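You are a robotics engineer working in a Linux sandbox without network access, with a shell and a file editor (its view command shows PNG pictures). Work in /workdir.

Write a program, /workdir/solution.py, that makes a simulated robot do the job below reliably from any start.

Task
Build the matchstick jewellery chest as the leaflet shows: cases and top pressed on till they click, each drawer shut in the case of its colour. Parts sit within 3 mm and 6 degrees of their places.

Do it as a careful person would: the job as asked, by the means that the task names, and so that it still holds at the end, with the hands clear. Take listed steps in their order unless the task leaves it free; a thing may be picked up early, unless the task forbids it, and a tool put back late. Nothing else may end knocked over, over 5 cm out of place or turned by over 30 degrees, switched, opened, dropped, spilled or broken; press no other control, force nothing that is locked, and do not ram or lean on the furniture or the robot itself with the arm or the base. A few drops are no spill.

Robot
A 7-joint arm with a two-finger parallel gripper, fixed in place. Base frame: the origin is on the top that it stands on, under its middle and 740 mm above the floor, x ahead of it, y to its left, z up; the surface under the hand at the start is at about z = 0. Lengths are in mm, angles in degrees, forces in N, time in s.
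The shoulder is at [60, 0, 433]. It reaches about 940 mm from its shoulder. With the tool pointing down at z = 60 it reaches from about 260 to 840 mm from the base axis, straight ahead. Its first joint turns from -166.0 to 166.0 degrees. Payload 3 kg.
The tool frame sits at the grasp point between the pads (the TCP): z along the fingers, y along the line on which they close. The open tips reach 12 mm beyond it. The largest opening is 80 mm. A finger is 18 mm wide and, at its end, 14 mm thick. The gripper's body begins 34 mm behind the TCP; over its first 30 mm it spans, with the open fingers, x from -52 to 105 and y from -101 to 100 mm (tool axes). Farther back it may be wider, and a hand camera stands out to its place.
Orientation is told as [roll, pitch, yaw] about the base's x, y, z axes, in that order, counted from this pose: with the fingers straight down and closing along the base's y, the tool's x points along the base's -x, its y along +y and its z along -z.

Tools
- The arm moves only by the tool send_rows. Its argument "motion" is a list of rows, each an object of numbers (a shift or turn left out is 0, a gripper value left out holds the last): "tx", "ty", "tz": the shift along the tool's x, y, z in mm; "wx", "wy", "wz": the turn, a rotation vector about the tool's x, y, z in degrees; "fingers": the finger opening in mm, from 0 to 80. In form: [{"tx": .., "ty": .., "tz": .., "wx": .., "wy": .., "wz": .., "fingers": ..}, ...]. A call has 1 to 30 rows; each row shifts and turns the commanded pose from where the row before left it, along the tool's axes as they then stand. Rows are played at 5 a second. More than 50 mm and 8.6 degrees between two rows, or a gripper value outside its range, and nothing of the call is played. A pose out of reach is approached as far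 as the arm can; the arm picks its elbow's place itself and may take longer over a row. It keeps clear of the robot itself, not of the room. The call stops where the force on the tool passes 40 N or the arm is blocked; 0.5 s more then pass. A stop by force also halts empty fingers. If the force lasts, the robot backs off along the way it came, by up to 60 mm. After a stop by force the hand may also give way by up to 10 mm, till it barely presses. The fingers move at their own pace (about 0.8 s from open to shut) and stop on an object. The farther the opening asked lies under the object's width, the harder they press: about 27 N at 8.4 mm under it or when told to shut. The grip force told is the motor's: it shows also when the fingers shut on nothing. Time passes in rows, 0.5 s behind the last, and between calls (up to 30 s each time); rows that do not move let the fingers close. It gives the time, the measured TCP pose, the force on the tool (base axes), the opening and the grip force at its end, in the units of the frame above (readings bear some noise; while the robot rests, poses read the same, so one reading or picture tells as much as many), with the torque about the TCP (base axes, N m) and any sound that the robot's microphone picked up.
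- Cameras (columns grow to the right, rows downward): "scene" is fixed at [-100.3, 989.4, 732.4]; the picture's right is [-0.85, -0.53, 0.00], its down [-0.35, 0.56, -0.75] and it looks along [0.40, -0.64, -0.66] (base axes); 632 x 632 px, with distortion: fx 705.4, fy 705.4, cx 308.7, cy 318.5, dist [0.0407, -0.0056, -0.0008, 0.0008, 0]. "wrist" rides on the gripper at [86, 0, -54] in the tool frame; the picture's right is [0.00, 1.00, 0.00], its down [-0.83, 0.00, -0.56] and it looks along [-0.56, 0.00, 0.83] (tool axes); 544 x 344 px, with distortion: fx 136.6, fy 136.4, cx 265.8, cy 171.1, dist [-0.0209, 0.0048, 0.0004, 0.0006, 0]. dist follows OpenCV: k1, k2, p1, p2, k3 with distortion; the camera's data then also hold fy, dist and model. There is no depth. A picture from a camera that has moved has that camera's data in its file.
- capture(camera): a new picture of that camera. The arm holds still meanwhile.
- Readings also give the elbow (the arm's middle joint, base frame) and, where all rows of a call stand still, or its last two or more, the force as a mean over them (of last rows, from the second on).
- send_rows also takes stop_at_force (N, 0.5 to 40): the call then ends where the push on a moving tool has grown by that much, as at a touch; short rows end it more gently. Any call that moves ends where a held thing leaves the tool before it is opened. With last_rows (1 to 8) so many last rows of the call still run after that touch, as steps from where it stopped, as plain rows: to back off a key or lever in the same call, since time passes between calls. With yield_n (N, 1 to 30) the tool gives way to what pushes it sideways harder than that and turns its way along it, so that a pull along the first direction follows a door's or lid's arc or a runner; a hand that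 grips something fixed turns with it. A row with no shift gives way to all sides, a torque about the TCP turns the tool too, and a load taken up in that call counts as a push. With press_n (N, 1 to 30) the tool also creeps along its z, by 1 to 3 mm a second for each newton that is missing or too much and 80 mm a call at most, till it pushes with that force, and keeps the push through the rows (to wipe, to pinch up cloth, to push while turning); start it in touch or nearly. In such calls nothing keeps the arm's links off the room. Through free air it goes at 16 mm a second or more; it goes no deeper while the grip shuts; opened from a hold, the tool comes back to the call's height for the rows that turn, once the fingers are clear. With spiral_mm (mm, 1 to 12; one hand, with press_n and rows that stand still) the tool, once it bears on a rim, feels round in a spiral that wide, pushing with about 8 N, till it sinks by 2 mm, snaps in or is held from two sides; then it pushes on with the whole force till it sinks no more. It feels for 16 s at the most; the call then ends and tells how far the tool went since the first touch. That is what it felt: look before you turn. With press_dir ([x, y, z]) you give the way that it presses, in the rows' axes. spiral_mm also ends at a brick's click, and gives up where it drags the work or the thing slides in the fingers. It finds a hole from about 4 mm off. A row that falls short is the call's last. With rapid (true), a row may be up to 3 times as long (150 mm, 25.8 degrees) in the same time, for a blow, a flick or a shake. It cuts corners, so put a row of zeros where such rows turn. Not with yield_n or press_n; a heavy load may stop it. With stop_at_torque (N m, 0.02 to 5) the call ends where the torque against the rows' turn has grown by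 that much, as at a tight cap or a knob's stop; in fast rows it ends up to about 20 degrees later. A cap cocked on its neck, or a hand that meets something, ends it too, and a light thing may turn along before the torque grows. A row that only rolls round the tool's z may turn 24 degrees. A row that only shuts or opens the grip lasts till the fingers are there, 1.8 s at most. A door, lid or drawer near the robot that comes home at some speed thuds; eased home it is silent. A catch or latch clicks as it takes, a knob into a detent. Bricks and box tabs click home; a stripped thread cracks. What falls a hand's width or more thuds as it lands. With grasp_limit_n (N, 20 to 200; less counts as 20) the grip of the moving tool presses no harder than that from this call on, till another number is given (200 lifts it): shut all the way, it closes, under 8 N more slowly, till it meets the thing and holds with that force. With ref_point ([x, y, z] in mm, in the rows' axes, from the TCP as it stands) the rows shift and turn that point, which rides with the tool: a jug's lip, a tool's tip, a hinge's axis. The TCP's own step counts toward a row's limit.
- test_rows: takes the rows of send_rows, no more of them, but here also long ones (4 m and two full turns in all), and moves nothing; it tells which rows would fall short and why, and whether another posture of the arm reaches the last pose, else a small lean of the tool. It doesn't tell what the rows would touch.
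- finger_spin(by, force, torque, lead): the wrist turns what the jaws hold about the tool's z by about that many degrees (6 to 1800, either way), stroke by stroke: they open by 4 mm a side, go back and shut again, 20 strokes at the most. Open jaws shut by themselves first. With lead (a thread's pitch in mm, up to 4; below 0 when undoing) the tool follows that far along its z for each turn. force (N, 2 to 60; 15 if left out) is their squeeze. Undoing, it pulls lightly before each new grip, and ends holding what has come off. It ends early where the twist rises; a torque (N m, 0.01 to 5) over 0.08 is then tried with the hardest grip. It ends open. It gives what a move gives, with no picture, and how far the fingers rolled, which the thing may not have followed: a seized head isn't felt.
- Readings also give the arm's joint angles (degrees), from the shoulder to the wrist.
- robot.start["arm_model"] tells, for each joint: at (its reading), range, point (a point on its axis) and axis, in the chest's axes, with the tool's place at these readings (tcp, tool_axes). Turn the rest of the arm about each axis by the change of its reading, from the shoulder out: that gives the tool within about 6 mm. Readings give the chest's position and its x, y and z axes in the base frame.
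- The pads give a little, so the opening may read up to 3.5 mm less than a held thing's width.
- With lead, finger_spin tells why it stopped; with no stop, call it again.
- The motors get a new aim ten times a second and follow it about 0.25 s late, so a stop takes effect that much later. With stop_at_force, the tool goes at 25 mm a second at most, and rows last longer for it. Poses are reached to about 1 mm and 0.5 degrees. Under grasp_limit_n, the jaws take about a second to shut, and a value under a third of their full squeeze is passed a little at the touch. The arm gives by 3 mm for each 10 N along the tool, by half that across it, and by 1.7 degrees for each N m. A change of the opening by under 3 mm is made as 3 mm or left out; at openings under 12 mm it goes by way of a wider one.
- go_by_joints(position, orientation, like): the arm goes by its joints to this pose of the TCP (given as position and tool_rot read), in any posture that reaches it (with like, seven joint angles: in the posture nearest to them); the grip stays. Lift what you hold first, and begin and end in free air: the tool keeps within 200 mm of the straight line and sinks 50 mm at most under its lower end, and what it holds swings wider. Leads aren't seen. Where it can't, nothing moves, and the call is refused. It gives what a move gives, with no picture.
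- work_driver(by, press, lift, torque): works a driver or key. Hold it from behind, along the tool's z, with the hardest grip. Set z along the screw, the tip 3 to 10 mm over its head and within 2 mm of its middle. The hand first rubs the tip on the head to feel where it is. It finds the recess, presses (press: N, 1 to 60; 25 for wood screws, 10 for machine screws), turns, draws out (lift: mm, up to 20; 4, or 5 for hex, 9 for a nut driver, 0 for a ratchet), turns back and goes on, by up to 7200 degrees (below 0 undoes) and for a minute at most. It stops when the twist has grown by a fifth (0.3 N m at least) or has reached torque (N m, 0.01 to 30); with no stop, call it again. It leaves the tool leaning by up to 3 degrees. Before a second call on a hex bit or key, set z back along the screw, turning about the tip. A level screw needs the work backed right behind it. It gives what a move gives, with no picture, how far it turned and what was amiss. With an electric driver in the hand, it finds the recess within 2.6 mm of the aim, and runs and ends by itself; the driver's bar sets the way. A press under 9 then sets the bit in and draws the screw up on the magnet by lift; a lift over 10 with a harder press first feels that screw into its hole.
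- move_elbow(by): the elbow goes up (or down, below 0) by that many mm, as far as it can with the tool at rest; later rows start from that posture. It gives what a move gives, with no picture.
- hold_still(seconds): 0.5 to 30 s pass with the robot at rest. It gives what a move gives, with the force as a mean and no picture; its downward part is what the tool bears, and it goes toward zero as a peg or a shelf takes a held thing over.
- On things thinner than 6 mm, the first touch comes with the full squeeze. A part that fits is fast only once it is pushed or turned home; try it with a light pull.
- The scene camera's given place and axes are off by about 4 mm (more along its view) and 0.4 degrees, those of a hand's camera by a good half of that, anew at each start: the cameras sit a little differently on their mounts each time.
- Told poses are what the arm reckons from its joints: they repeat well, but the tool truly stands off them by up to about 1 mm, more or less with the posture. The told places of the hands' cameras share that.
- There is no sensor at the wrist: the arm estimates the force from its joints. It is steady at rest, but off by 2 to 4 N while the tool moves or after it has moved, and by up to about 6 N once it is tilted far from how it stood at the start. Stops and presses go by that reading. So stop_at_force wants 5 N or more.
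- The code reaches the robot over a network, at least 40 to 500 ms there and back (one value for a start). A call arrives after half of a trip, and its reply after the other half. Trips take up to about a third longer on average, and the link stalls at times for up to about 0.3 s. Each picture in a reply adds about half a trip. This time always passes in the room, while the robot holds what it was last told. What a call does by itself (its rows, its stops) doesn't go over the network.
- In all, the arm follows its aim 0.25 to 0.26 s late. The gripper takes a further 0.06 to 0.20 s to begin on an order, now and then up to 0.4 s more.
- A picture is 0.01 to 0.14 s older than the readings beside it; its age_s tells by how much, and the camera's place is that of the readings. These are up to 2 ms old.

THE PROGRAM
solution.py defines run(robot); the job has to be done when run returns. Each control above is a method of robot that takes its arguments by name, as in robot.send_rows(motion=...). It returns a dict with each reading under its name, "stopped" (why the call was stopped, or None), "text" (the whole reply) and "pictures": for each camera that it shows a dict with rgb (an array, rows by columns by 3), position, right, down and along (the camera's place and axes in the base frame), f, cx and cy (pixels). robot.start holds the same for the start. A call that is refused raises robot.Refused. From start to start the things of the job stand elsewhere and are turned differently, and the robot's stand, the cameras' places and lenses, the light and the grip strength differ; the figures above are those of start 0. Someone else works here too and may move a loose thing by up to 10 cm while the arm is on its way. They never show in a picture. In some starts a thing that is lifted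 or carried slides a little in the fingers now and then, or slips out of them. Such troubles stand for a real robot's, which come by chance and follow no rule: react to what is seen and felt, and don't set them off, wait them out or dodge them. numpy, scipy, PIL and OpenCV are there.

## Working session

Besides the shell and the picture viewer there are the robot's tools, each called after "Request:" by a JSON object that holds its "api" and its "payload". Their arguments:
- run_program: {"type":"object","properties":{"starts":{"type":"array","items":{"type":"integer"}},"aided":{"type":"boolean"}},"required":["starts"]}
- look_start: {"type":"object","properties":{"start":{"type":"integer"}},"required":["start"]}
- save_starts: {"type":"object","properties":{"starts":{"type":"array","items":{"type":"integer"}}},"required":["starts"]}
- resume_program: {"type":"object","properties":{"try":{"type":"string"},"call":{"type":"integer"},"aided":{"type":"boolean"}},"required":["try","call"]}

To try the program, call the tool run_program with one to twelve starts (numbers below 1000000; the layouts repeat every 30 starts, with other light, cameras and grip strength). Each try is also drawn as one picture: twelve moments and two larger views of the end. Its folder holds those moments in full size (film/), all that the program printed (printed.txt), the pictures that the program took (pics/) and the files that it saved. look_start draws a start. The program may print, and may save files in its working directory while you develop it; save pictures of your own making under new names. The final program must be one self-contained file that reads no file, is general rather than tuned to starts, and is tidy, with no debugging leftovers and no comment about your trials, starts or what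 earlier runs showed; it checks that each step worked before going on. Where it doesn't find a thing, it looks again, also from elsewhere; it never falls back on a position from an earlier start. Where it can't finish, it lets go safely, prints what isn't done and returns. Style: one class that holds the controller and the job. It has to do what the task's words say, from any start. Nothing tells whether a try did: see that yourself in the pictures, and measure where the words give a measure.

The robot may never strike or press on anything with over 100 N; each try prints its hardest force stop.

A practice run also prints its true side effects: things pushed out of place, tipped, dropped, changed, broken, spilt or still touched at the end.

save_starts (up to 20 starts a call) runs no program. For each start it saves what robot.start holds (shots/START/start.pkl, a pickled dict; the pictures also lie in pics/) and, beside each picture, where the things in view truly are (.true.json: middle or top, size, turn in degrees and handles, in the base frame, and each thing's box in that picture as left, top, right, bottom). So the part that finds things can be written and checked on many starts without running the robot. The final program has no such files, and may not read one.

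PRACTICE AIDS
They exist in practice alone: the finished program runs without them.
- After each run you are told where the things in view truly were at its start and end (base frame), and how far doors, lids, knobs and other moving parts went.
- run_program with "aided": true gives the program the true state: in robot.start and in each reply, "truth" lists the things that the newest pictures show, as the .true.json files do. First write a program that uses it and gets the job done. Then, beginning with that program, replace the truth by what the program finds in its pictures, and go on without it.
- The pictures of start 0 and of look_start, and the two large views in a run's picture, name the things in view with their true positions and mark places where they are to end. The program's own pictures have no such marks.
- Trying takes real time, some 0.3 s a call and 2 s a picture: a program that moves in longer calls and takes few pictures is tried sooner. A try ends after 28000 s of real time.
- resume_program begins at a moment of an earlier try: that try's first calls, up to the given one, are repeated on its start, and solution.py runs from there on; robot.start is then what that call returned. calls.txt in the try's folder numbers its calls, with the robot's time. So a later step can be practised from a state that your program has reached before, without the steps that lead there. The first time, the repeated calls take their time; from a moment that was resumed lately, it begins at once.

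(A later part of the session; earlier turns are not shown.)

```bash
cd /workdir/dev/v2; ls; wc -l *.py; sed -n 1,330p job.py
```

```text
b2.py
bundle.py
common.py
crops.py
dims.json
dims_old.json
dry.py
dry2.py
dry3.py
exp1.py
exp2.py
exp3.py
exp4.py
geo.py
ik.py
job.py
job_028.py
job_031.py
job_034.py
lib.py
make.py
mkres.py
models.py
only_survey.py
res.py
res_state.py
resid.pkl
spy.py
state.pkl
state2.pkl
sv.py
t1.py
t10.py
t11.py
t12.py
t13.py
t14.py
t15.py
t16.py
t17.py
t2.py
t20.py
t21.py
t22.py
t23.py
t24.py
t25.py
t3.py
t4.py
t5.py
t6.py
t7.py
t8.py
t9.py
tb.py
tb2.py
th.py
th2.py
tk.py
tl.py
tm.py
tp.py
ts.py
ts2.py
ts3.py
ts4.py
vis.py
vis_034.py
   102 b2.py
    99 bundle.py
    31 common.py
    14 crops.py
   119 dry.py
    15 dry2.py
     9 dry3.py
    24 exp1.py
    22 exp2.py
    26 exp3.py
    22 exp4.py
    77 geo.py
    30 ik.py
   953 job.py
   778 job_028.py
   806 job_031.py
   874 job_034.py
  1452 lib.py
     6 make.py
    14 mkres.py
    47 models.py
     9 only_survey.py
    13 res.py
     7 res_state.py
    97 spy.py
    34 sv.py
    14 t1.py
    19 t10.py
    13 t11.py
    19 t12.py
    10 t13.py
    16 t14.py
    22 t15.py
    15 t16.py
    17 t17.py
    12 t2.py
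    11 t20.py
     8 t21.py
    24 t22.py
    11 t23.py
     9 t24.py
    14 t25.py
    13 t3.py
    26 t4.py
    18 t5.py
    18 t6.py
    20 t7.py
    31 t8.py
    15 t9.py
    28 tb.py
    14 tb2.py
    30 th.py
    18 th2.py
    16 tk.py
    14 tl.py
    16 tm.py
     9 tp.py
    25 ts.py
    27 ts2.py
     9 ts3.py
    15 ts4.py
   374 vis.py
   343 vis_034.py
  6993 total
HERE = np.eye(4)
BOARD_TOP = 27
SEATS = {'foot': frame()}
SEATS.update({c + ' case': frame((0, 0, 14.2 + 30 * k)) for k, c in enumerate(COLOURS)})
SEATS['top'] = frame((0, 0, 134.2))
SEATS.update({c + ' drawer': frame((-2.5, 0, 21.4 + 30 * k)) for k, c in enumerate(COLOURS)})
SEATS.update({'mirror': frame((19.3, 0, 141.8)), 'left cone': frame((-11.4, 27, 149)),
              'right cone': frame((-11.4, -27, 149))})
BOUNDS = {'foot': ((-45, 45), (-52, 52), (0, 18)), 'case': ((-29, 29), (-29, 29), (0, 34)),
          'top': ((-29, 29), (-42, 42), (0, 25)), 'drawer': ((-40, 26), (-23, 23), (0, 19)),
          'mirror': ((-3, 3), (-28, 28), (0, 66)), 'cone': ((-8.5, 8.5), (-8.5, 8.5), (0, 35))}
WIDTHS = {'case': (58, 58), 'top': (58, 84), 'drawer': (53, 46), 'mirror': (6, 56), 'cone': (17, 17)}
CLICKING = ('case', 'top')
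DEPTHS = {'case': 4, 'top': 4, 'mirror': 7, 'cone': 10}
ON_END = ((90, 0), (-90, 0), (0, 90), (0, -90))
TUMBLES = {'case': (*ON_END, (180, 0)), 'top': (*ON_END[2:], (180, 0)), 'drawer': (*ON_END[1:], (180, 0)),
           'mirror': ON_END[:2], 'cone': ((104, 0),)}
GRIPS = {'case': (0, {0: 0, 180: 1}, {(0, 0, 21): 0, (-10, 0, 21): 1, (10, 0, 21): 1, (0, 0, 29): 2}),
         'top': (0, {90: 0, -90: 0}, {(0, 0, 7): 0, (0, -14, 7): 1, (0, 14, 7): 1, (0, -28, 7): 2, (0, 28, 7): 2}),
         'drawer': (0, {0: 0, 180: 0}, {(-2, 0, 10): 0, (-13, 0, 10): 0.5, (9, 0, 10): 0.5, (19, 0, 10): 1.5}),
         'mirror': (15, {0: 0, 180: 2}, {(0, 0, 42): 0, (0, 0, 55): 1}),
         'cone': (40, {180: 0, 0: 0}, {(-1.5, 0, 6): 0})}
CROSS_GRIPS = {'case': (0, {90: 3, -90: 3}, {(0, y, z): z / 20 for y in (-20, 20) for z in (15, 25)}),
               'drawer': (0, {90: 3, -90: 3}, {(0, -17, 10): 0, (0, 17, 10): 0})}
FRONTS = {'case': (-29, 26.5, (10, 25), 90), 'mirror': (-3, 25, (24, 49), 180)}
DRAWER_GRIP = tool((-25, 0, 16.5), 180, 60)
HAND = [box((-21, 21), (-101, 101), (-100, -34)), box((-54, -20), (-17, 17), (-84, -46)),
        box((-13.5, 13.5), (-22, 22), (-13, 13), frame((92, 0, -64.5), pitch=-34)),
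        box((20, 95), (-12, 12), (-125, -72)), box((-50, 50), (-92, 50), (-160, -100)),
        box((-58, 58), (-58, 58), (-265, -150))]
CAMERA = np.array([86, 0, -54])
OVER_BOARD = np.array([(u, v, 0) for u, v in ((130, -260), (-60, -230), (70, 0), (-40, 260), (120, 200), (-70, 0))])
ROUND_BOARD = np.array([(u, v, 0) for u, v in ((-210, 0), (-210, 220), (-210, -220), (30, 430), (30, -430))])


def kind(name):
    return name.split()[-1]


def corners(name, pose):
    return moved(pose, MODELS[name]['edges'][:, 0])


def resting(name, pitch=0, roll=0):
    """The part lying on level 0 with the given tilts, its middle over the origin."""
    pose = frame(pitch=pitch, roll=roll)
    return shifted(pose, -np.r_[moved(pose, MODELS[name]['middle'])[:2], corners(name, pose)[:, 2].min()])


def twins(name, pose, yaws=range(0, 360, 30)):
    return [pose @ frame(yaw=yaw) for yaw in yaws] if kind(name) == 'cone' else [pose]


def room_for(name, pose, boxes):
    return gaps(*box(*BOUNDS[kind(name)], pose), *map(np.array, zip(*boxes))).min()


def tilt(pose):
    return np.degrees(np.arccos(np.clip(pose[2, 2], -1, 1)))


def apart(a, b):
    return norm(a[:3, 3] - b[:3, 3]) + norm(turn_between(a, b))


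def front_shade(view, name, pose):
    """How bright and brown a part's front is beside its rim: little at an opening or glass, 0.55 if it is not seen."""
    origin, (x, rim, (low, high), _) = view['place'][:3, 3], FRONTS[kind(name)]
    points = moved(pose, np.array(list(itertools.product([x], (-rim, rim, *range(-19, 20, 2)), np.linspace(low, high, 8)))))
    rays, distance, pixels = unit(points - origin), norm(points - origin, axis=1), project(view, points)
    if ((rays @ pose[:3, 0] < distance / 620) | (cast(view['others'], origin, rays)[0] < distance) | ~within(view, pixels)).any():
        return 0.55
    shades = np.maximum(colours_at(view, points) @ [(1, 0.3), (0, 0.3), (-1, 0.3)], 0) + 4
    deepest = shades[16:][np.argsort(distance[16:])[:60]]
    return np.clip(min(deepest.mean(0) / shades[:16].mean(0)), 0.2, 0.8)


def facing(views, name, pose):
    """A case or the mirror, turned if the pictures show that its front is on another side."""
    if kind(name) not in FRONTS:
        return pose
    turns = [pose @ frame(yaw=yaw) for yaw in range(0, 360, FRONTS[kind(name)][3])]
    return min(turns, key=lambda turn: sum(front_shade(view, name, turn) for view in views) + 0.12 * (turn is not turns[0]))


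def spot_board(view, places, support, rough=None):
    """The board's pose, found by the foot in its cleats at one of the places, or None."""
    nest = MODELS['nest']
    seeds = spread_over(colourful(view, places, 15), [HERE], 15)
    nests = [search(view, nest, pose, pose, (4, 4, 0, 0, 0, 5), 7, 2)['pose'] for pose in hunt(view, nest, seeds, 5, 6)]
    poses = [pose @ frame(yaw=yaw) for pose in nests for yaw in (0, 90, 180, 270)]
    fits = [search(view, MODELS['bench'], pose, pose, (6, 6, 6, 0.5, 0.5, 2), 10, 2)
            for pose in poses if rough is None or norm(turn_between(pose, rough)) < 20]
    poses = [fit['pose'] for fit in sorted(fits, key=score) if fit['support'] > support]
    return frame((*poses[-1][:2, 3], BOARD_TOP), heading(poses[-1])) if poses else None


def width(name, grip):
    """How wide the part is between the fingers."""
    return WIDTHS[kind(name)][np.abs(grip[:2, 1]).argmax()]


def span(name, grip):
    """The opening with which the fingers pass the part."""
    return width(name, grip) + 8 + 22 * abs(grip[2, 1])


def fingertips(pose, opening):
    """The height of the lowest point of the fingers."""
    return moved(pose, np.array(list(itertools.product((-9, 9), (-opening / 2 - 14, opening / 2 + 14), (12,)))))[:, 2].min()


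class ChestBuilder:
    def __init__(self, robot):
        self.robot = robot
        self.random = np.random.default_rng(0)
        self.loose, self.lost = {}, {}
        self.built = ['foot']
        self.foot = self.board = self.holder = None
        self.held = self.in_hand = None
        self.clicked = False
        self.failed_grips, self.unreached = [], []
        self.shoulder = np.add(robot.start['chest position'], robot.start['arm_model']['point'][1])
        self.note(robot.start)
        self.aim = self.pose
        self.mount = inv(self.pose) @ develop(robot.start['pictures']['wrist'])['place']

    # ---- the arm

    def note(self, reply):
        roll, pitch, yaw = reply['tool_rot']
        self.pose = tool(reply['position'], yaw, pitch, roll)
        self.force = np.array(reply['ft_force'])
        self.opening = reply['opening']
        self.joints = np.array(reply['joint angles'])
        return reply

    def slipped(self):
        return self.held and self.opening < width(self.held, inv(self.in_hand)) - 4

    def play(self, rows, **options):
        for first in range(0, len(rows), 30):
            reply = self.note(self.robot.send_rows(motion=rows[first:first + 30], **options))
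            self.clicked |= 'snap' in reply['text']
            cut_short = reply['stopped'] or 'out of reach' in reply['text']
            if cut_short:
                self.aim = self.pose
            if self.slipped():
                raise RuntimeError(f'the {self.held} slipped out of the fingers')
            if cut_short:
                raise RuntimeError('the arm was stopped on its way')
        return reply

    def follow(self, legs, **options):
        """Moves through free air along legs of poses, the first of which is where the arm is aimed now."""
        rows = [row for poses in legs for row in rows_through(poses) + [{}]]
        self.aim = legs[-1][-1]
        reply = self.play(rows + [{}], **options)
        self.aim = blend(self.aim, self.pose, [0.3 if apart(self.aim, self.pose) < 3 else 1])[0]
        return reply

    def move(self, goal, step=15, **options):
        count = max(1, norm(goal[:3, 3] - self.aim[:3, 3]) / step, norm(turn_between(self.aim, goal)) / 8)
        return self.follow([blend(self.aim, goal, np.linspace(0, 1, int(np.ceil(count)) + 1))], **options)

    def settle(self, goal, within=0.45):
        for _ in range(3):
            self.move(goal, 6)
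            if np.abs(goal - self.pose)[:3, 3].max() < within and norm(turn_between(self.pose, goal)) < 0.5:
                break

    def nudge(self, by):
        """Shifts the aim a little, also against something in the way."""
        start, self.aim = self.aim, shifted(self.aim, by)
        return self.play(rows_through([start, self.aim]))

    def fingers(self, opening):
        return self.play([{'fingers': float(opening)}])

    def wrists(self, poses):
        axis = poses[:, :3, 2]
        flange = poses[:, :3, 3] - 207 * axis
        side = self.shoulder + (0, 0, 290) + (flange - self.shoulder) * (0.3, 0.3, 0) - flange
        return flange + 88 * unit(side - axis * (side * axis).sum(1, keepdims=True))

    def stretch(self, poses):
        return norm(self.wrists(poses) - self.shoulder, axis=1)

    def bend(self, poses):
        """How much more the tool points toward the base than the forearm does, and how far it points aside."""
        reach = self.wrists(poses) - self.shoulder
        length, way = norm(reach, axis=1), (poses[:, :2, 2] @ (1, 1j)) * np.conj(unit(reach[:, :2]) @ (1, 1j))
        forearm = np.arccos(-reach[:, 2] / length) - np.arccos(np.minimum(1, (length ** 2 + 47600) / (786 * length)))
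        return np.degrees(forearm - np.arcsin(way.real)) - 12, np.degrees(np.abs(np.arcsin(way.imag)))

    def postures(self, poses):
        """The joint angles with which the arm, moving them least, would pass through the poses."""
        arm, passed = self.robot.start['arm_model'], [self.joints]
        for pose in poses:
            link, axes, points = frame(self.robot.start['chest position']), [], []
            for axis, point, angle in zip(np.array(arm['axis']), np.array(arm['point']), passed[-1] - arm['at']):
                turn = cv2.Rodrigues(np.radians(angle) * axis)[0]
                link[:3] = link[:3] @ np.r_[np.c_[turn, point - turn @ point], [(0, 0, 0, 1)]]
                axes.append(link[:3, :3] @ axis)
                points.append(moved(link, point))
            link[:3] = link[:3] @ np.r_[np.r_[arm['tool_axes'], [arm['tcp']]].T, [(0, 0, 0, 1)]]
            rates = np.c_[np.radians(np.cross(axes, link[:3, 3] - points)), axes].T
            wanted = np.r_[(pose - link)[:3, 3], link[:3, :3] @ turn_between(link, pose)]
            passed.append(passed[-1] + np.linalg.pinv(rates) @ wanted)
        return np.array(passed)

    def angles(self, pose):
        """Yaw, pitch and roll, and how far the yaw lies from the middle of the wrist's range."""
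        turn = pose @ DOWN
        yaw, pitch, roll = np.degrees(np.arctan2([turn[1, 0], -turn[2, 0], turn[2, 1]], [turn[0, 0], norm(turn[2, 1:3]), turn[2, 2]]))
        x, y, _ = pose[:3, 3] - 207 * pose[:3, 2] - self.shoulder
        middle = np.degrees(np.arctan2(y, x)) + 45
        wound = (yaw - middle + 180) % 360 - 180
        return middle + wound, pitch, roll, abs(wound)

    # ---- keeping clear

    def places(self):
        return {**self.loose, **{name: self.foot @ SEATS[name] for name in self.built}}

    def boxes(self, skip=None):
        bounds = {**BOUNDS, 'top': (*BOUNDS['top'][:2], (0, 15))} if 'top' in self.built else BOUNDS
        return [box(*bounds[kind(name)], pose) for name, pose in self.places().items() if name != skip]

    def things(self, skip=None):
        """Boxes round the parts, the cleats, the leaflet and the mirror's holder."""
        fixed = [box((-57, 57), (-64, 64), (0, 10), self.board),
                 box((0, 60), (-400, 400), (0, 400), self.board @ frame((197, 0, -27), pitch=36))]
        if self.holder is not None and skip != 'mirror':
            fixed.append(box((-10, 10), (-34, 34), (0, 10), self.holder))
        return fixed + self.boxes(skip)

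    def obstacles(self, skip=None):
        """Boxes round the board, the table, the robot's base and the things."""
        return [box((-120, 180), (-340, 340), (-60, 0), self.board), box((-2000, 2000), (-2000, 2000), (-90, -27), self.board),
                box((-200, 152), (-133, 218), (0, 103))] + self.things(skip)

    def clearance(self, poses, obstacles, opening, load=()):
        """For each pose and obstacle, the gap to the hand and its load, up to 20 mm."""
        solids = HAND + list(load)
        for side, (z, thick) in itertools.product((-1, 1), (((-4, 12), 15), ((-12, -4), 21), ((-34, -12), 27))):
            solids.append(box((-9, 9), (side * opening / 2, side * (opening / 2 + thick)), z))
        wrists = np.tile(np.eye(4), (len(poses), 1, 1, 1))
        wrists[:, 0, :3, 3] = self.wrists(poses)
        mine = np.concatenate([poses[:, None] @ np.array([s[0] for s in solids]), wrists], 1)
        halves = np.array([s[1] for s in solids] + [(58, 58, 58)])
        others, sizes = (np.array(column) for column in zip(*obstacles))
        inside = np.einsum('psok,okl->psol', mine[:, :, None, :3, 3] - others[:, :3, 3], others[:, :3, :3])
        result = (np.abs(inside) - sizes).max(-1) - norm(halves, axis=1)[:, None]
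        p, s, o = np.nonzero(result < 20)
        result[p, s, o] = gaps(mine[p, s], halves[s], others[o], sizes[o])
        return np.minimum(result.min(1), 20)

    def comfort(self, poses, opening, skip=None):
        """How well hand and arm fit at these poses: under 0 they do not, 1 is ample."""
        poses = np.array(poses)
        if any(apart(poses[-1], goal) < 25 for goal in self.unreached):
            return -1
        free, stretch = self.clearance(poses, self.obstacles(skip), opening).min(0), self.stretch(poses)
        (_, pitch, _, wound), (inward, aside) = self.angles(poses[0]), self.bend(poses)
        return min(1, free[:2].min() - 0.3, (free[2:].min() - 1.5) / 4, (stretch.min() - 230) / 50,
                   (714 - stretch.max()) / 8, (155 - wound) / 10, (86 - abs(pitch)) / 4, (20 + inward + aside / 4).min() / 8)

    @staticmethod
    def poses_of(states):
        poses = np.tile(np.eye(4), (len(states), 1, 1))
        poses[:, :3, 3] = states[:, :3]
        poses[:, :3, :3] = Rotation.from_euler('ZYX', states[:, 3:], degrees=True).as_matrix()
        return poses @ DOWN

    def sweep(self, a, b, step=25, turn=8):
        count = max(1, norm((b - a)[:3]) / step, np.abs(b - a)[3:].sum() / turn)
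        return self.poses_of(np.linspace(a, b, int(np.ceil(count)) + 1))

    def plan(self, goal, room, sway, flare, bend):
        """A low, short way to goal as a list of states: x, y, z, yaw, pitch, roll."""
        ends = np.array([self.aim, goal])
        first, last = (np.r_[pose[:3, 3], self.angles(pose)[:3]] for pose in ends)
        obstacles = self.obstacles() + [box((-120, 180), (-340, 340), (0, 55 if self.lost else 22), self.board)]
        load = [box(*BOUNDS[kind(self.held)], self.in_hand)] if self.held else []
        end_gaps, end_stretch, end_bend = self.clearance(ends, obstacles, self.opening, load), self.stretch(ends), self.bend(ends)[0]

        def free(poses):
            away, stretch = norm(poses[:, None, :3, 3] - ends[:, :3, 3], axis=2), self.stretch(poses)
            wanted = np.minimum(15, (end_gaps - 1.5 + flare * away[..., None]).min(1))
            return ((stretch > np.minimum(room, (end_stretch - 15 + 0.1 * away).min(1))) & (stretch < 716)
                    & (self.bend(poses)[0] > np.minimum(bend, (end_bend - 4 + 0.15 * away).min(1)))
                    & (self.clearance(poses, obstacles, self.opening, load) > wanted).all(1))

        def passable(a, b):
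            return free(self.sweep(a, b, 12, 5)).all()

        if passable(first, last):
            return [first, last]
        draw = self.random
        spread = moved(self.board, draw.uniform((-170, -340, 40), (180, 340, 330), (5000, 3)))
        turns = first[3:] + np.clip(draw.uniform(-0.2, 1.2, (5000, 1)), 0, 1) * (last - first)[3:]
        turns += draw.normal(0, (sway, sway / 2, 0), turns.shape)
        near = [end + draw.normal(0, reach, (150, 6)) * (1, 1, 1, sway / 60, sway / 120, 0)
                for end in (first, last) for reach in (15, 40)]
        states = np.concatenate([np.c_[spread, turns], *near])
        states = np.r_[[first, last], states[free(self.poses_of(states))]]
        lengths, neighbours = cKDTree(states).query(states, min(24, len(states)))
        i, j = np.repeat(np.arange(len(states)), neighbours.shape[1]), neighbours.ravel()
        u, v, z = moved(inv(self.board), states[:, :3]).T
        toll = 1 + bool(self.held) * (np.abs(z) / 100 + 2 * ((u < -90) | (u > 150) | (np.abs(v) > 310)))
        costs = 1 + lengths.ravel() * (toll[i] + toll[j])
        for _ in range(80):
            graph = csr_matrix((costs, (i, j)), (len(states), len(states)))
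            previous = dijkstra(graph, directed=False, indices=1, return_predecessors=True)[1]
            if previous[0] < 0:
                return None
            way = [0]
            while way[-1] != 1:
                way.append(previous[way[-1]])
            blocked = [(a, b) for a, b in zip(way, way[1:]) if not passable(states[a], states[b])]
            for a, b in blocked:
                costs[(i == a) & (j == b) | (i == b) & (j == a)] = np.inf
            if not blocked:
                route = [0]
                while route[-1] != 1:
                    route.append(next(k for k in way[::-1] if passable(states[route[-1]], states[k])))
                return list(states[route])
        return None
```

```bash
cd /workdir/dev/v2; sed -n 330,660p job.py
```

```text
    def routes(self, goal):
        """Ways to goal, each a list of legs. Those that end with the wrist nearly flipped come last."""
        awkward = []
        for limits in ((290, 0, 0.3), (290, 15, 0.2), (290, 25, 0.1), (330, 30, 0.1), (270, 40, 0.05), (250, 50, 0)):
            for bend in (-90, 5):
                states = self.plan(goal, *limits, bend)
                if states is None:
                    break
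                legs = list(zip(states, states[1:]))
                joints = self.postures(np.concatenate([self.sweep(*leg) for leg in legs]))[-1]
                if abs(joints[4]) - joints[5] < 75:
                    yield legs
                else:
                    awkward.append((abs(joints[4]) - joints[5], legs))
        yield from (legs for _, legs in sorted(awkward, key=lambda route: route[0]))

    def travel(self, goal):
        """Goes to goal round everything that is known, and tells whether there was a way."""
        for legs in self.routes(goal):
            trial = [row for leg in legs for row in rows_through(self.sweep(*leg, 150, 30))]
            if 'fall short' not in self.robot.test_rows(motion=trial[:30])['text']:
                self.follow([self.sweep(*leg) for leg in legs])
                if abs(self.joints[2]) > 12:
                    self.note(self.robot.move_elbow(by=300))
                    self.aim = self.pose
                return True
        self.unreached.append(goal)
        return False

    # ---- seeing

    def picture(self):
        self.note(self.robot.hold_still(seconds=0.5))
        view = develop(self.robot.capture(camera='wrist')['pictures']['wrist'])
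        return {**view, 'hand': self.pose, 'place': self.pose @ self.mount, 'fingers': (hand(self.opening), self.pose)}

    def setting(self, view, *names):
        """The view, told of all known bodies but those named."""
        places = {**self.places(), 'cleats': self.board, 'holder': self.holder if 'mirror' in self.built else None}
        if self.held:
            places[self.held] = view['hand'] @ self.in_hand
        others = [(MODELS[name], pose) for name, pose in places.items() if pose is not None and name not in names]
        others.append(view['fingers'])
        return among(view, others + [(MODELS['board'], self.board)] * ('board' not in names), others)

    def find_board(self):
        """Finds the board roughly, with the arm drawn back and aside where that is needed to see it."""
        places = np.mgrid[-900:900:10, -900:900:10, BOARD_TOP:BOARD_TOP + 1].reshape(3, -1).T
        bearing = np.degrees(np.arctan2(self.pose[1, 3], self.pose[0, 3]))
        for turn, camera in itertools.product((None, 0, -25, 25), ('scene', 'wrist')):
            if turn is not None:
                self.move(frame(yaw=bearing + turn) @ tool((400, 0, 420), 0, -20))
            view = among(develop(self.robot.capture(camera=camera)['pictures'][camera]), [])
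            self.board = self.foot = spot_board(view, places[norm(places, axis=1) < 900], 0.45)
            if self.board is not None:
                return
        raise RuntimeError('the work board is not in sight')

    def calibrate(self):
        """Finds the board exactly, and how the hand's camera sits on its mount."""
        views, found = [], False
        for yaw, pitch, x, z in ((0, 0, -20, 130), (-30, 25, 20, 90), (45, 0, 0, 85), (120, 0, 0, 85), (180, 45, 0, 85)):
            if self.travel(self.board @ tool((x, 0, z), yaw, pitch)):
                view = self.picture()
                views.append(among(view, [view['fingers']]))
                if not found:
                    near = moved(self.board, np.mgrid[-48:49:6, -48:49:6, 0:1].reshape(3, -1).T)
                    board = spot_board(views[-1], near, 0.35, self.board)
                    found = board is not None
                    self.board = self.foot = board if found else self.board
        fit = refine(views, MODELS['bench'], self.board, self.board, (4, 4, 0.7, 0, 0, 1), self.board, (8, 6, 4, 3, 2, 2),
                     mount=(2.5, 2.5, 2.5, 0.3, 0.3, 0.3))
        if len(views) < 3 or fit['support'] < 0.25:
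            raise RuntimeError('the foot is not seen clearly')
        self.board = self.foot = fit['pose']
        self.mount = fit['mount'] @ self.mount
        return [{**view, 'place': view['hand'] @ self.mount} for view in views[::-1]]

    def plain(self, view, name, pose):
        """Whether the picture would show the part well if it lay at pose."""
        origin, points = view['place'][:3, 3], corners(name, pose)
        distance = norm(points - origin, axis=1)
        unhidden = cast(view['others'], origin, unit(points - origin))[0] > distance - 8
        return (unhidden & within(view, project(view, points), 6) & (distance < 330)).mean() > 0.8

    def askew(self, name, pose):
        """Whether the part touches something on which it may be propped up."""
        return room_for(name, pose, self.things(name)) < 3

    def model(self, name, pose):
        """How the part looks at pose: the mirror comes standing in a holder."""
        in_holder = self.holder is None or norm((pose - self.holder)[:3, 3]) < 8
        return MODELS['stand' if name == 'mirror' and tilt(pose) < 10 and in_holder else name]

    def shows(self, view, name, pose):
        """Whether the part is to be seen at pose."""
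        view = self.setting(view, name)
        return resemblance(overlapping(view) if self.askew(name, pose) else view, self.model(name, pose), pose[None])[0] > 0.49

    def locate(self, views, name, pose):
        """Fits a resting part to the first picture, then to all that show it; gives a rating (0 for none) and the pose."""
        model, askew = self.model(name, pose), self.askew(name, pose)
        level = frame(moved(pose, model['middle']), heading(pose))
        spread = (3, 3, 3, 5, 5, 5) if askew else (3, 3, 0.3, 0, 0, 0 if kind(name) == 'cone' and tilt(pose) < 45 else 5)
        pose = search(views[0], model, pose, level, spread, 7, 4 if askew else 2)['pose']
        views = views[:1] + [view for view in views[1:] if self.plain(view, name, pose)]
        views = [overlapping(view) for view in views] if askew else views
        pose = facing(views, name, pose)
        fit = refine(views, model, pose, level, spread, pose, (4, 3, 2))
        looks = {other: np.mean([resemblance(view, self.model(other, pose), fit['pose'][None]) for view in views])
                 for other in (name, *self.lost) if kind(other) == kind(name)}
        return (looks[name] + fit['support'] - 0.1 * askew) * (looks[name] >= max(looks.values())), fit['pose']

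    def places_in(self, view, off_board):
        """A grid of places on the board, and on the table round it, that the picture shows from above."""
        grid = np.mgrid[-330:180:6, -540:540:6, 0:1].reshape(3, -1).T
        on_board = (np.abs(grid - (30, 0, 0)) < (150, 340, 1)).all(1)
        grid[~on_board, 2] = -BOARD_TOP
        places = moved(self.board, grid[on_board | off_board])
        return places[norm(places[:, :2] - view['place'][:2, 3], axis=1) < 1.2 * (view['place'][2, 3] - BOARD_TOP)]

    def lying(self, view, name, tumbled):
        """Poses in which the part seems to lie flat."""
        rests = [resting(name, *tilts) for tilts in ((0, 0), *TUMBLES[kind(name)] * tumbled)]
        places = self.places_in(view, tumbled)
        seeds = np.concatenate([spread_over(colourful(view, places + rise, 7) - rise, [rest], 15) for rest in rests
                                for rise in [moved(rest, MODELS[name]['middle'])]])
        return hunt(view, MODELS[name], seeds, 3, 4)

    def perched(self, view, name):
        """Poses in which the part seems to lie on other things or against them."""
        model, places, draw = MODELS[name], self.places_in(view, True), self.random
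        places = np.r_[colourful(view, places + (0, 0, 15), 15), places[norm((places - self.foot[:3, 3])[:, :2], axis=1) < 75]]
        if not len(places):
            return []
        seeds = spread_over(np.zeros((1, 3)), [resting(name, *tilts) for tilts in ((0, 0), (0, 0), *TUMBLES[kind(name)])], 5)
        seeds = seeds[draw.integers(len(seeds), size=150000)]
        seeds[:, :3, :3] = Rotation.from_rotvec(draw.normal(0, 18, (len(seeds), 3)), degrees=True).as_matrix() @ seeds[:, :3, :3]
        seeds[:, :3, 3] = draw.choice(places, len(seeds)) - seeds[:, :3, :3] @ model['middle']
        drop = dropper([body for body in view['others'] if body is not view['fingers']], model, view['place'][:3, 3])
        return [pose for pose in hunt(overlapping(view), model, drop(seeds), 3, 12, 6, drop) if self.askew(name, pose)]

    def candidates(self, view, name, tumbled):
        poses = self.lying(view, name, tumbled) + (self.perched(view, name) if tumbled else [])
        if kind(name) == 'case':
            poses = [min((pose @ frame(yaw=yaw) for yaw in (0, 90, 180, 270)[:4 if tilt(pose) < 45 else 1]),
                         key=lambda pose: norm(turn_between(pose, self.lost[name]))) for pose in poses]
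        if kind(name) in ('mirror', 'top'):
            poses += [pose @ frame(yaw=180) for pose in poses if tilt(pose) < 45]
        return [pose for k, pose in enumerate(poses) if all(apart(pose, other) > 8 for other in poses[:k])]

    def finds(self, views, names, tumbled, firsts=1):
        """Where the first pictures seem to show missing parts, as (rating, pose, name), the best borne out by all first."""
        known, finds = [self.setting(view) for view in views if names], []
        for k, name in itertools.product(range(firsts), names):
            for pose in self.candidates(known[k], name, tumbled):
                if all(apart(pose, other) > 5 for _, other, named in finds if named == name):
                    finds.append((*self.locate(known[k:] + known[:k], name, pose), name))
        return sorted((find for find in finds if room_for(find[2], find[1], self.things(find[2])) > -9), key=lambda find: -find[0])

    def found(self, name, pose):
        del self.lost[name]
        self.loose[name] = pose
        if name == 'mirror' and self.holder is None:
            self.holder = pose

    def find(self, views, names, least=0.95):
        """Looks in the first picture for missing parts that stand upright on the board."""
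        for rating, pose, name in self.finds(views, [name for name in names if name in self.lost], False):
            if rating > least and name in self.lost and room_for(name, pose, self.boxes()) > -5 and self.shows(views[0], name, pose):
                self.found(name, pose)

    def survey(self, view, skip=None):
        """Checks that the loose parts which the picture shows still lie where they did."""
        for name, pose in list(self.loose.items()):
            if name != skip and self.plain(self.setting(view, name), name, pose) and not self.shows(view, name, pose):
                self.lost[name] = self.loose.pop(name)

    def look_down_on(self, spot, heights=(190, 250, 330)):
        """A list with a picture from over the spot, empty if the arm does not get there."""
        poses = [tool((0, 0, 0), heading(self.board) + yaw, pitch) for yaw in (0, 180, 90, -90) for pitch in (14, 0)]
        poses.sort(key=lambda pose: abs(self.angles(shifted(pose, spot))[0] - self.angles(self.pose)[0]))
        for height, pose in itertools.product(heights, poses):
            pose = shifted(pose, np.r_[spot[:2], BOARD_TOP + height] - pose[:3, :3] @ CAMERA)
            if self.comfort([pose], self.opening + 25) > 0.9 and self.travel(pose):
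                view = self.picture()
                self.survey(view)
                return [view]
        return []

    def look_round(self, pose):
        """Pictures from the four sides of a pose."""
        level = frame(pose[:3, 3], heading(pose))
        return [view for x, y in ((1, 0), (0, 1), (-1, 0), (0, -1))
                for view in self.look_down_on(moved(level, 110 * np.array([x, y, 0])), (150, 190, 250, 330))]

    def track_down(self, name):
        """Looks for a part that fell or was moved, and makes sure of each likely find from all sides."""
        last, tried = self.lost[name][:3, 3], []
        for spot in sorted([last, *moved(self.board, np.r_[OVER_BOARD, ROUND_BOARD])], key=lambda spot: norm((spot - last)[:2])):
            views = self.look_down_on(spot)
            while finds := self.finds(views, [name], True, len(views)):
                rating, pose, _ = finds[0]
                if rating > 0.75 and all(norm((pose - other)[:3, 3]) > 45 for other in tried):
                    tried.append(pose)
                    views = self.look_round(pose)
                elif rating > 0.88 and len(views) > 1:
                    return self.found(name, pose)
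                else:
                    break
        raise RuntimeError(f'the {name} is not in sight')

    def take_stock(self, views):
        """Finds all parts on the board, the mirror and the cones last as bits of the others may look like them."""
        for v in (-220, 220):
            views = self.look_down_on(moved(self.board, np.array([30, v, 0]))) + views
        parts = list(SEATS)
        for names in (parts[1:-3], parts[-3:-2], parts[-2:]):
            for least, first in itertools.product((1.15, 0.95), range(len(views))):
                self.find(views[first:] + views[:first], names, least)
            for spot in moved(self.board, OVER_BOARD):
                if self.lost.keys() & names:
                    views = self.look_down_on(spot) + views
                    self.find(views, names)

    def see_held(self, view):
        """Finds how the held part sits in the fingers, and tells whether it has neither slid nor swung."""
        view, model = self.setting(view, self.held), MODELS[self.held]
        about, pose = frame(self.pose[:3, 3], heading(self.pose)), self.pose @ self.in_hand
        askew = np.degrees(np.arccos(min(1, np.abs(self.in_hand[1, :3]).max())))
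        side, roll = 0.3 + askew / 10, 0.2 + askew / 3
        fit = search(view, model, pose, about, (0.6, side, 0.3, roll, 0.4, 0.3), 5, 2)
        slid = search(view, model, pose, about, (3, side, 6, roll, 8, 0.3), 20, 8)
        if apart(slid['pose'], fit['pose']) > 3 or slid['support'] < 0.3:
            slid = max(slid, search(view, model, slid['pose'], about, (3, side, 4, roll, 6, 0.3), 12, 8), key=score)
        gain = 1.1 if apart(slid['pose'], fit['pose']) > 4.5 else 1.35
        if slid['score'] > max(gain * fit['score'], fit['score'] + 1) and (kind(self.held) != 'cone' or slid['support'] > 0.5):
            fit = slid
        self.in_hand = inv(self.pose) @ fit['pose']
        return apart(fit['pose'], pose) < 2.5

    def see_chest(self, view):
        """Finds the chest in its cleats, and gives its pose, which is not kept if it leans."""
        names = [name for name in self.built if kind(name) in ('foot', 'case', 'top')]
        view, model = self.setting(view, *names), joined(*((MODELS[name], SEATS[name]) for name in names))
        level = frame((*self.foot[:2, 3], self.board[2, 3]), heading(self.foot))
        upright = search(view, model, level, level, (1, 1, 0.4, 0.08, 0.08, 1), 6, 2)
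        leaning = search(view, model, level, level, (2, 2, 2, 2, 3, 2), 14, 3)
        if leaning['score'] > 1.15 * upright['score'] + 2:
            return leaning['pose']
        self.foot = upright['pose']
        return self.foot

    def see_both(self):
        """Looks at the held part and the chest; tells whether the one sits as it did and the other stands upright."""
        view = self.picture()
        steady = self.see_held(view)
        return tilt(self.see_chest(view)) < 1 and steady

    def see_placed(self, name):
        """Where a part that was put on the chest lies, counted from its seat, or None if it is not seen there."""
        view = self.picture()
        seat = self.see_chest(view) @ SEATS[name]
        view, model = self.setting(view, name), MODELS[name]
        if kind(name) == 'drawer':
            model = shape(model['solids'][-1])
            knob = max((seat @ frame((x, 0, 0)) for x in range(-30, 2)), key=lambda pose: vividness(view, model, pose))
            fit = refine([view], model, knob, seat, (1.5, 0.5, 0.3, 0, 0, 0), knob)
        else:
            fit = search(view, model, seat, seat, (1.5, 1.5, 1, 0, 0, 0) if kind(name) == 'cone' else (1, 1, 2, 1, 1, 1), 12, 4)
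        if fit['support'] < 0.15 or resemblance(view, model, fit['pose'][None])[0] < 0.3:
            return None
        return inv(seat) @ fit['pose']

    # ---- taking and putting down

    def hover(self, name, pose, grasp):
        """The pose just over the part from which the fingers slide down along its sides to grasp."""
        grip = inv(pose) @ grasp
        side = pose[:3, np.abs(grip[:2, 1]).argmax()]
        up = (0, 0, 1) - side * side[2]
        return shifted(grasp, up / up[2] * (corners(name, pose)[:, 2].max() + 9 - fingertips(grasp, span(name, grip))))

    def fits_at(self, name, pose, grip):
        grasp = pose @ grip
        if grasp[2, 2] > -0.2:
            return -1
        return self.comfort(blend(grasp, self.hover(name, pose, grasp), (0, 0.33, 0.67, 1)), span(name, grip), name)

    def fits_seat(self, name, grip):
        seat = self.foot @ SEATS[name]
        if kind(name) == 'drawer':
            return self.comfort([seat @ frame((x, 0, 0)) @ grip for x in (-24, -50, -75)], span(name, grip), name)
        return self.comfort([shifted(seat @ grip, (0, 0, z)) for z in (0, 25)], span(name, grip), name)

    def grips(self, name, pose, table=GRIPS):
        """Ways to hold the part where it lies, as (cost, pose, grip), with the grip in the part's frame."""
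        ideal, yaws, anchors = table.get(kind(name), (0, {}, {}))
        level = corners(name, pose)[:, 2].min() + (3 if tilt(pose) < 45 else 1.5)
        leans = (0, 7, -7, 13, -13) if kind(name) == 'case' and table is GRIPS else (0,)
        for twin, yaw, anchor, pitch, lean in itertools.product(twins(name, pose), yaws, anchors, range(-180, 180, 10), leans):
            grip = tool(anchor, yaw, ideal + pitch, lean)
            if (twin @ grip)[2, 2] < -0.3 and abs((twin @ grip)[2, 1]) < 0.7:
                grip[2, 3] += max(0, 3 - fingertips(grip, span(name, grip))) * (grip[2, 2] < 0.1)
                grasp = shifted(twin @ grip, (0, 0, max(0, level - fingertips(twin @ grip, span(name, grip)))))
                yield abs(pitch) / 25 + yaws[yaw] + anchors[anchor] + abs(lean) / 3, twin, inv(twin) @ grasp

    def choose_grip(self, name, options, usable):
        """The best of the ways to take a loose part, among those with a grip that usable rates above 0."""
        best, least = None, np.inf
        for cost, pose, grip in sorted(options, key=lambda option: option[0]):
            if cost >= least:
                break
            cost += (0, 3, np.inf)[min(2, sum(apart(pose @ grip, failed) < 15 for failed in self.failed_grips))]
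            cost += abs(self.angles(pose @ grip)[3]) / 400 + max(0, 8 - self.bend((pose @ grip)[None])[0][0]) / 12
            comfort = self.fits_at(name, pose, grip) if cost < least else 0
            comfort = min(comfort, usable(grip)) if comfort > 0 else 0
            if comfort > 0 and cost + 3 * (1 - comfort) < least:
                best, least = (pose, grip), cost + 3 * (1 - comfort)
        return best

    def final_grip(self, name, pose):
        """A way to take the part with which it can go straight to its seat."""
        options = [(0, pose, DRAWER_GRIP)] * int(tilt(pose) < 10) if kind(name) == 'drawer' else self.grips(name, pose)
        return self.choose_grip(name, options, lambda grip: self.fits_seat(name, grip))

    def interim_grip(self, name):
        """A way to take the part with which it can be put down elsewhere, upright if that can be."""
        options = [option for table in (GRIPS, CROSS_GRIPS) for option in self.grips(name, self.loose[name], table)]
        for places in self.free_places(name):
```

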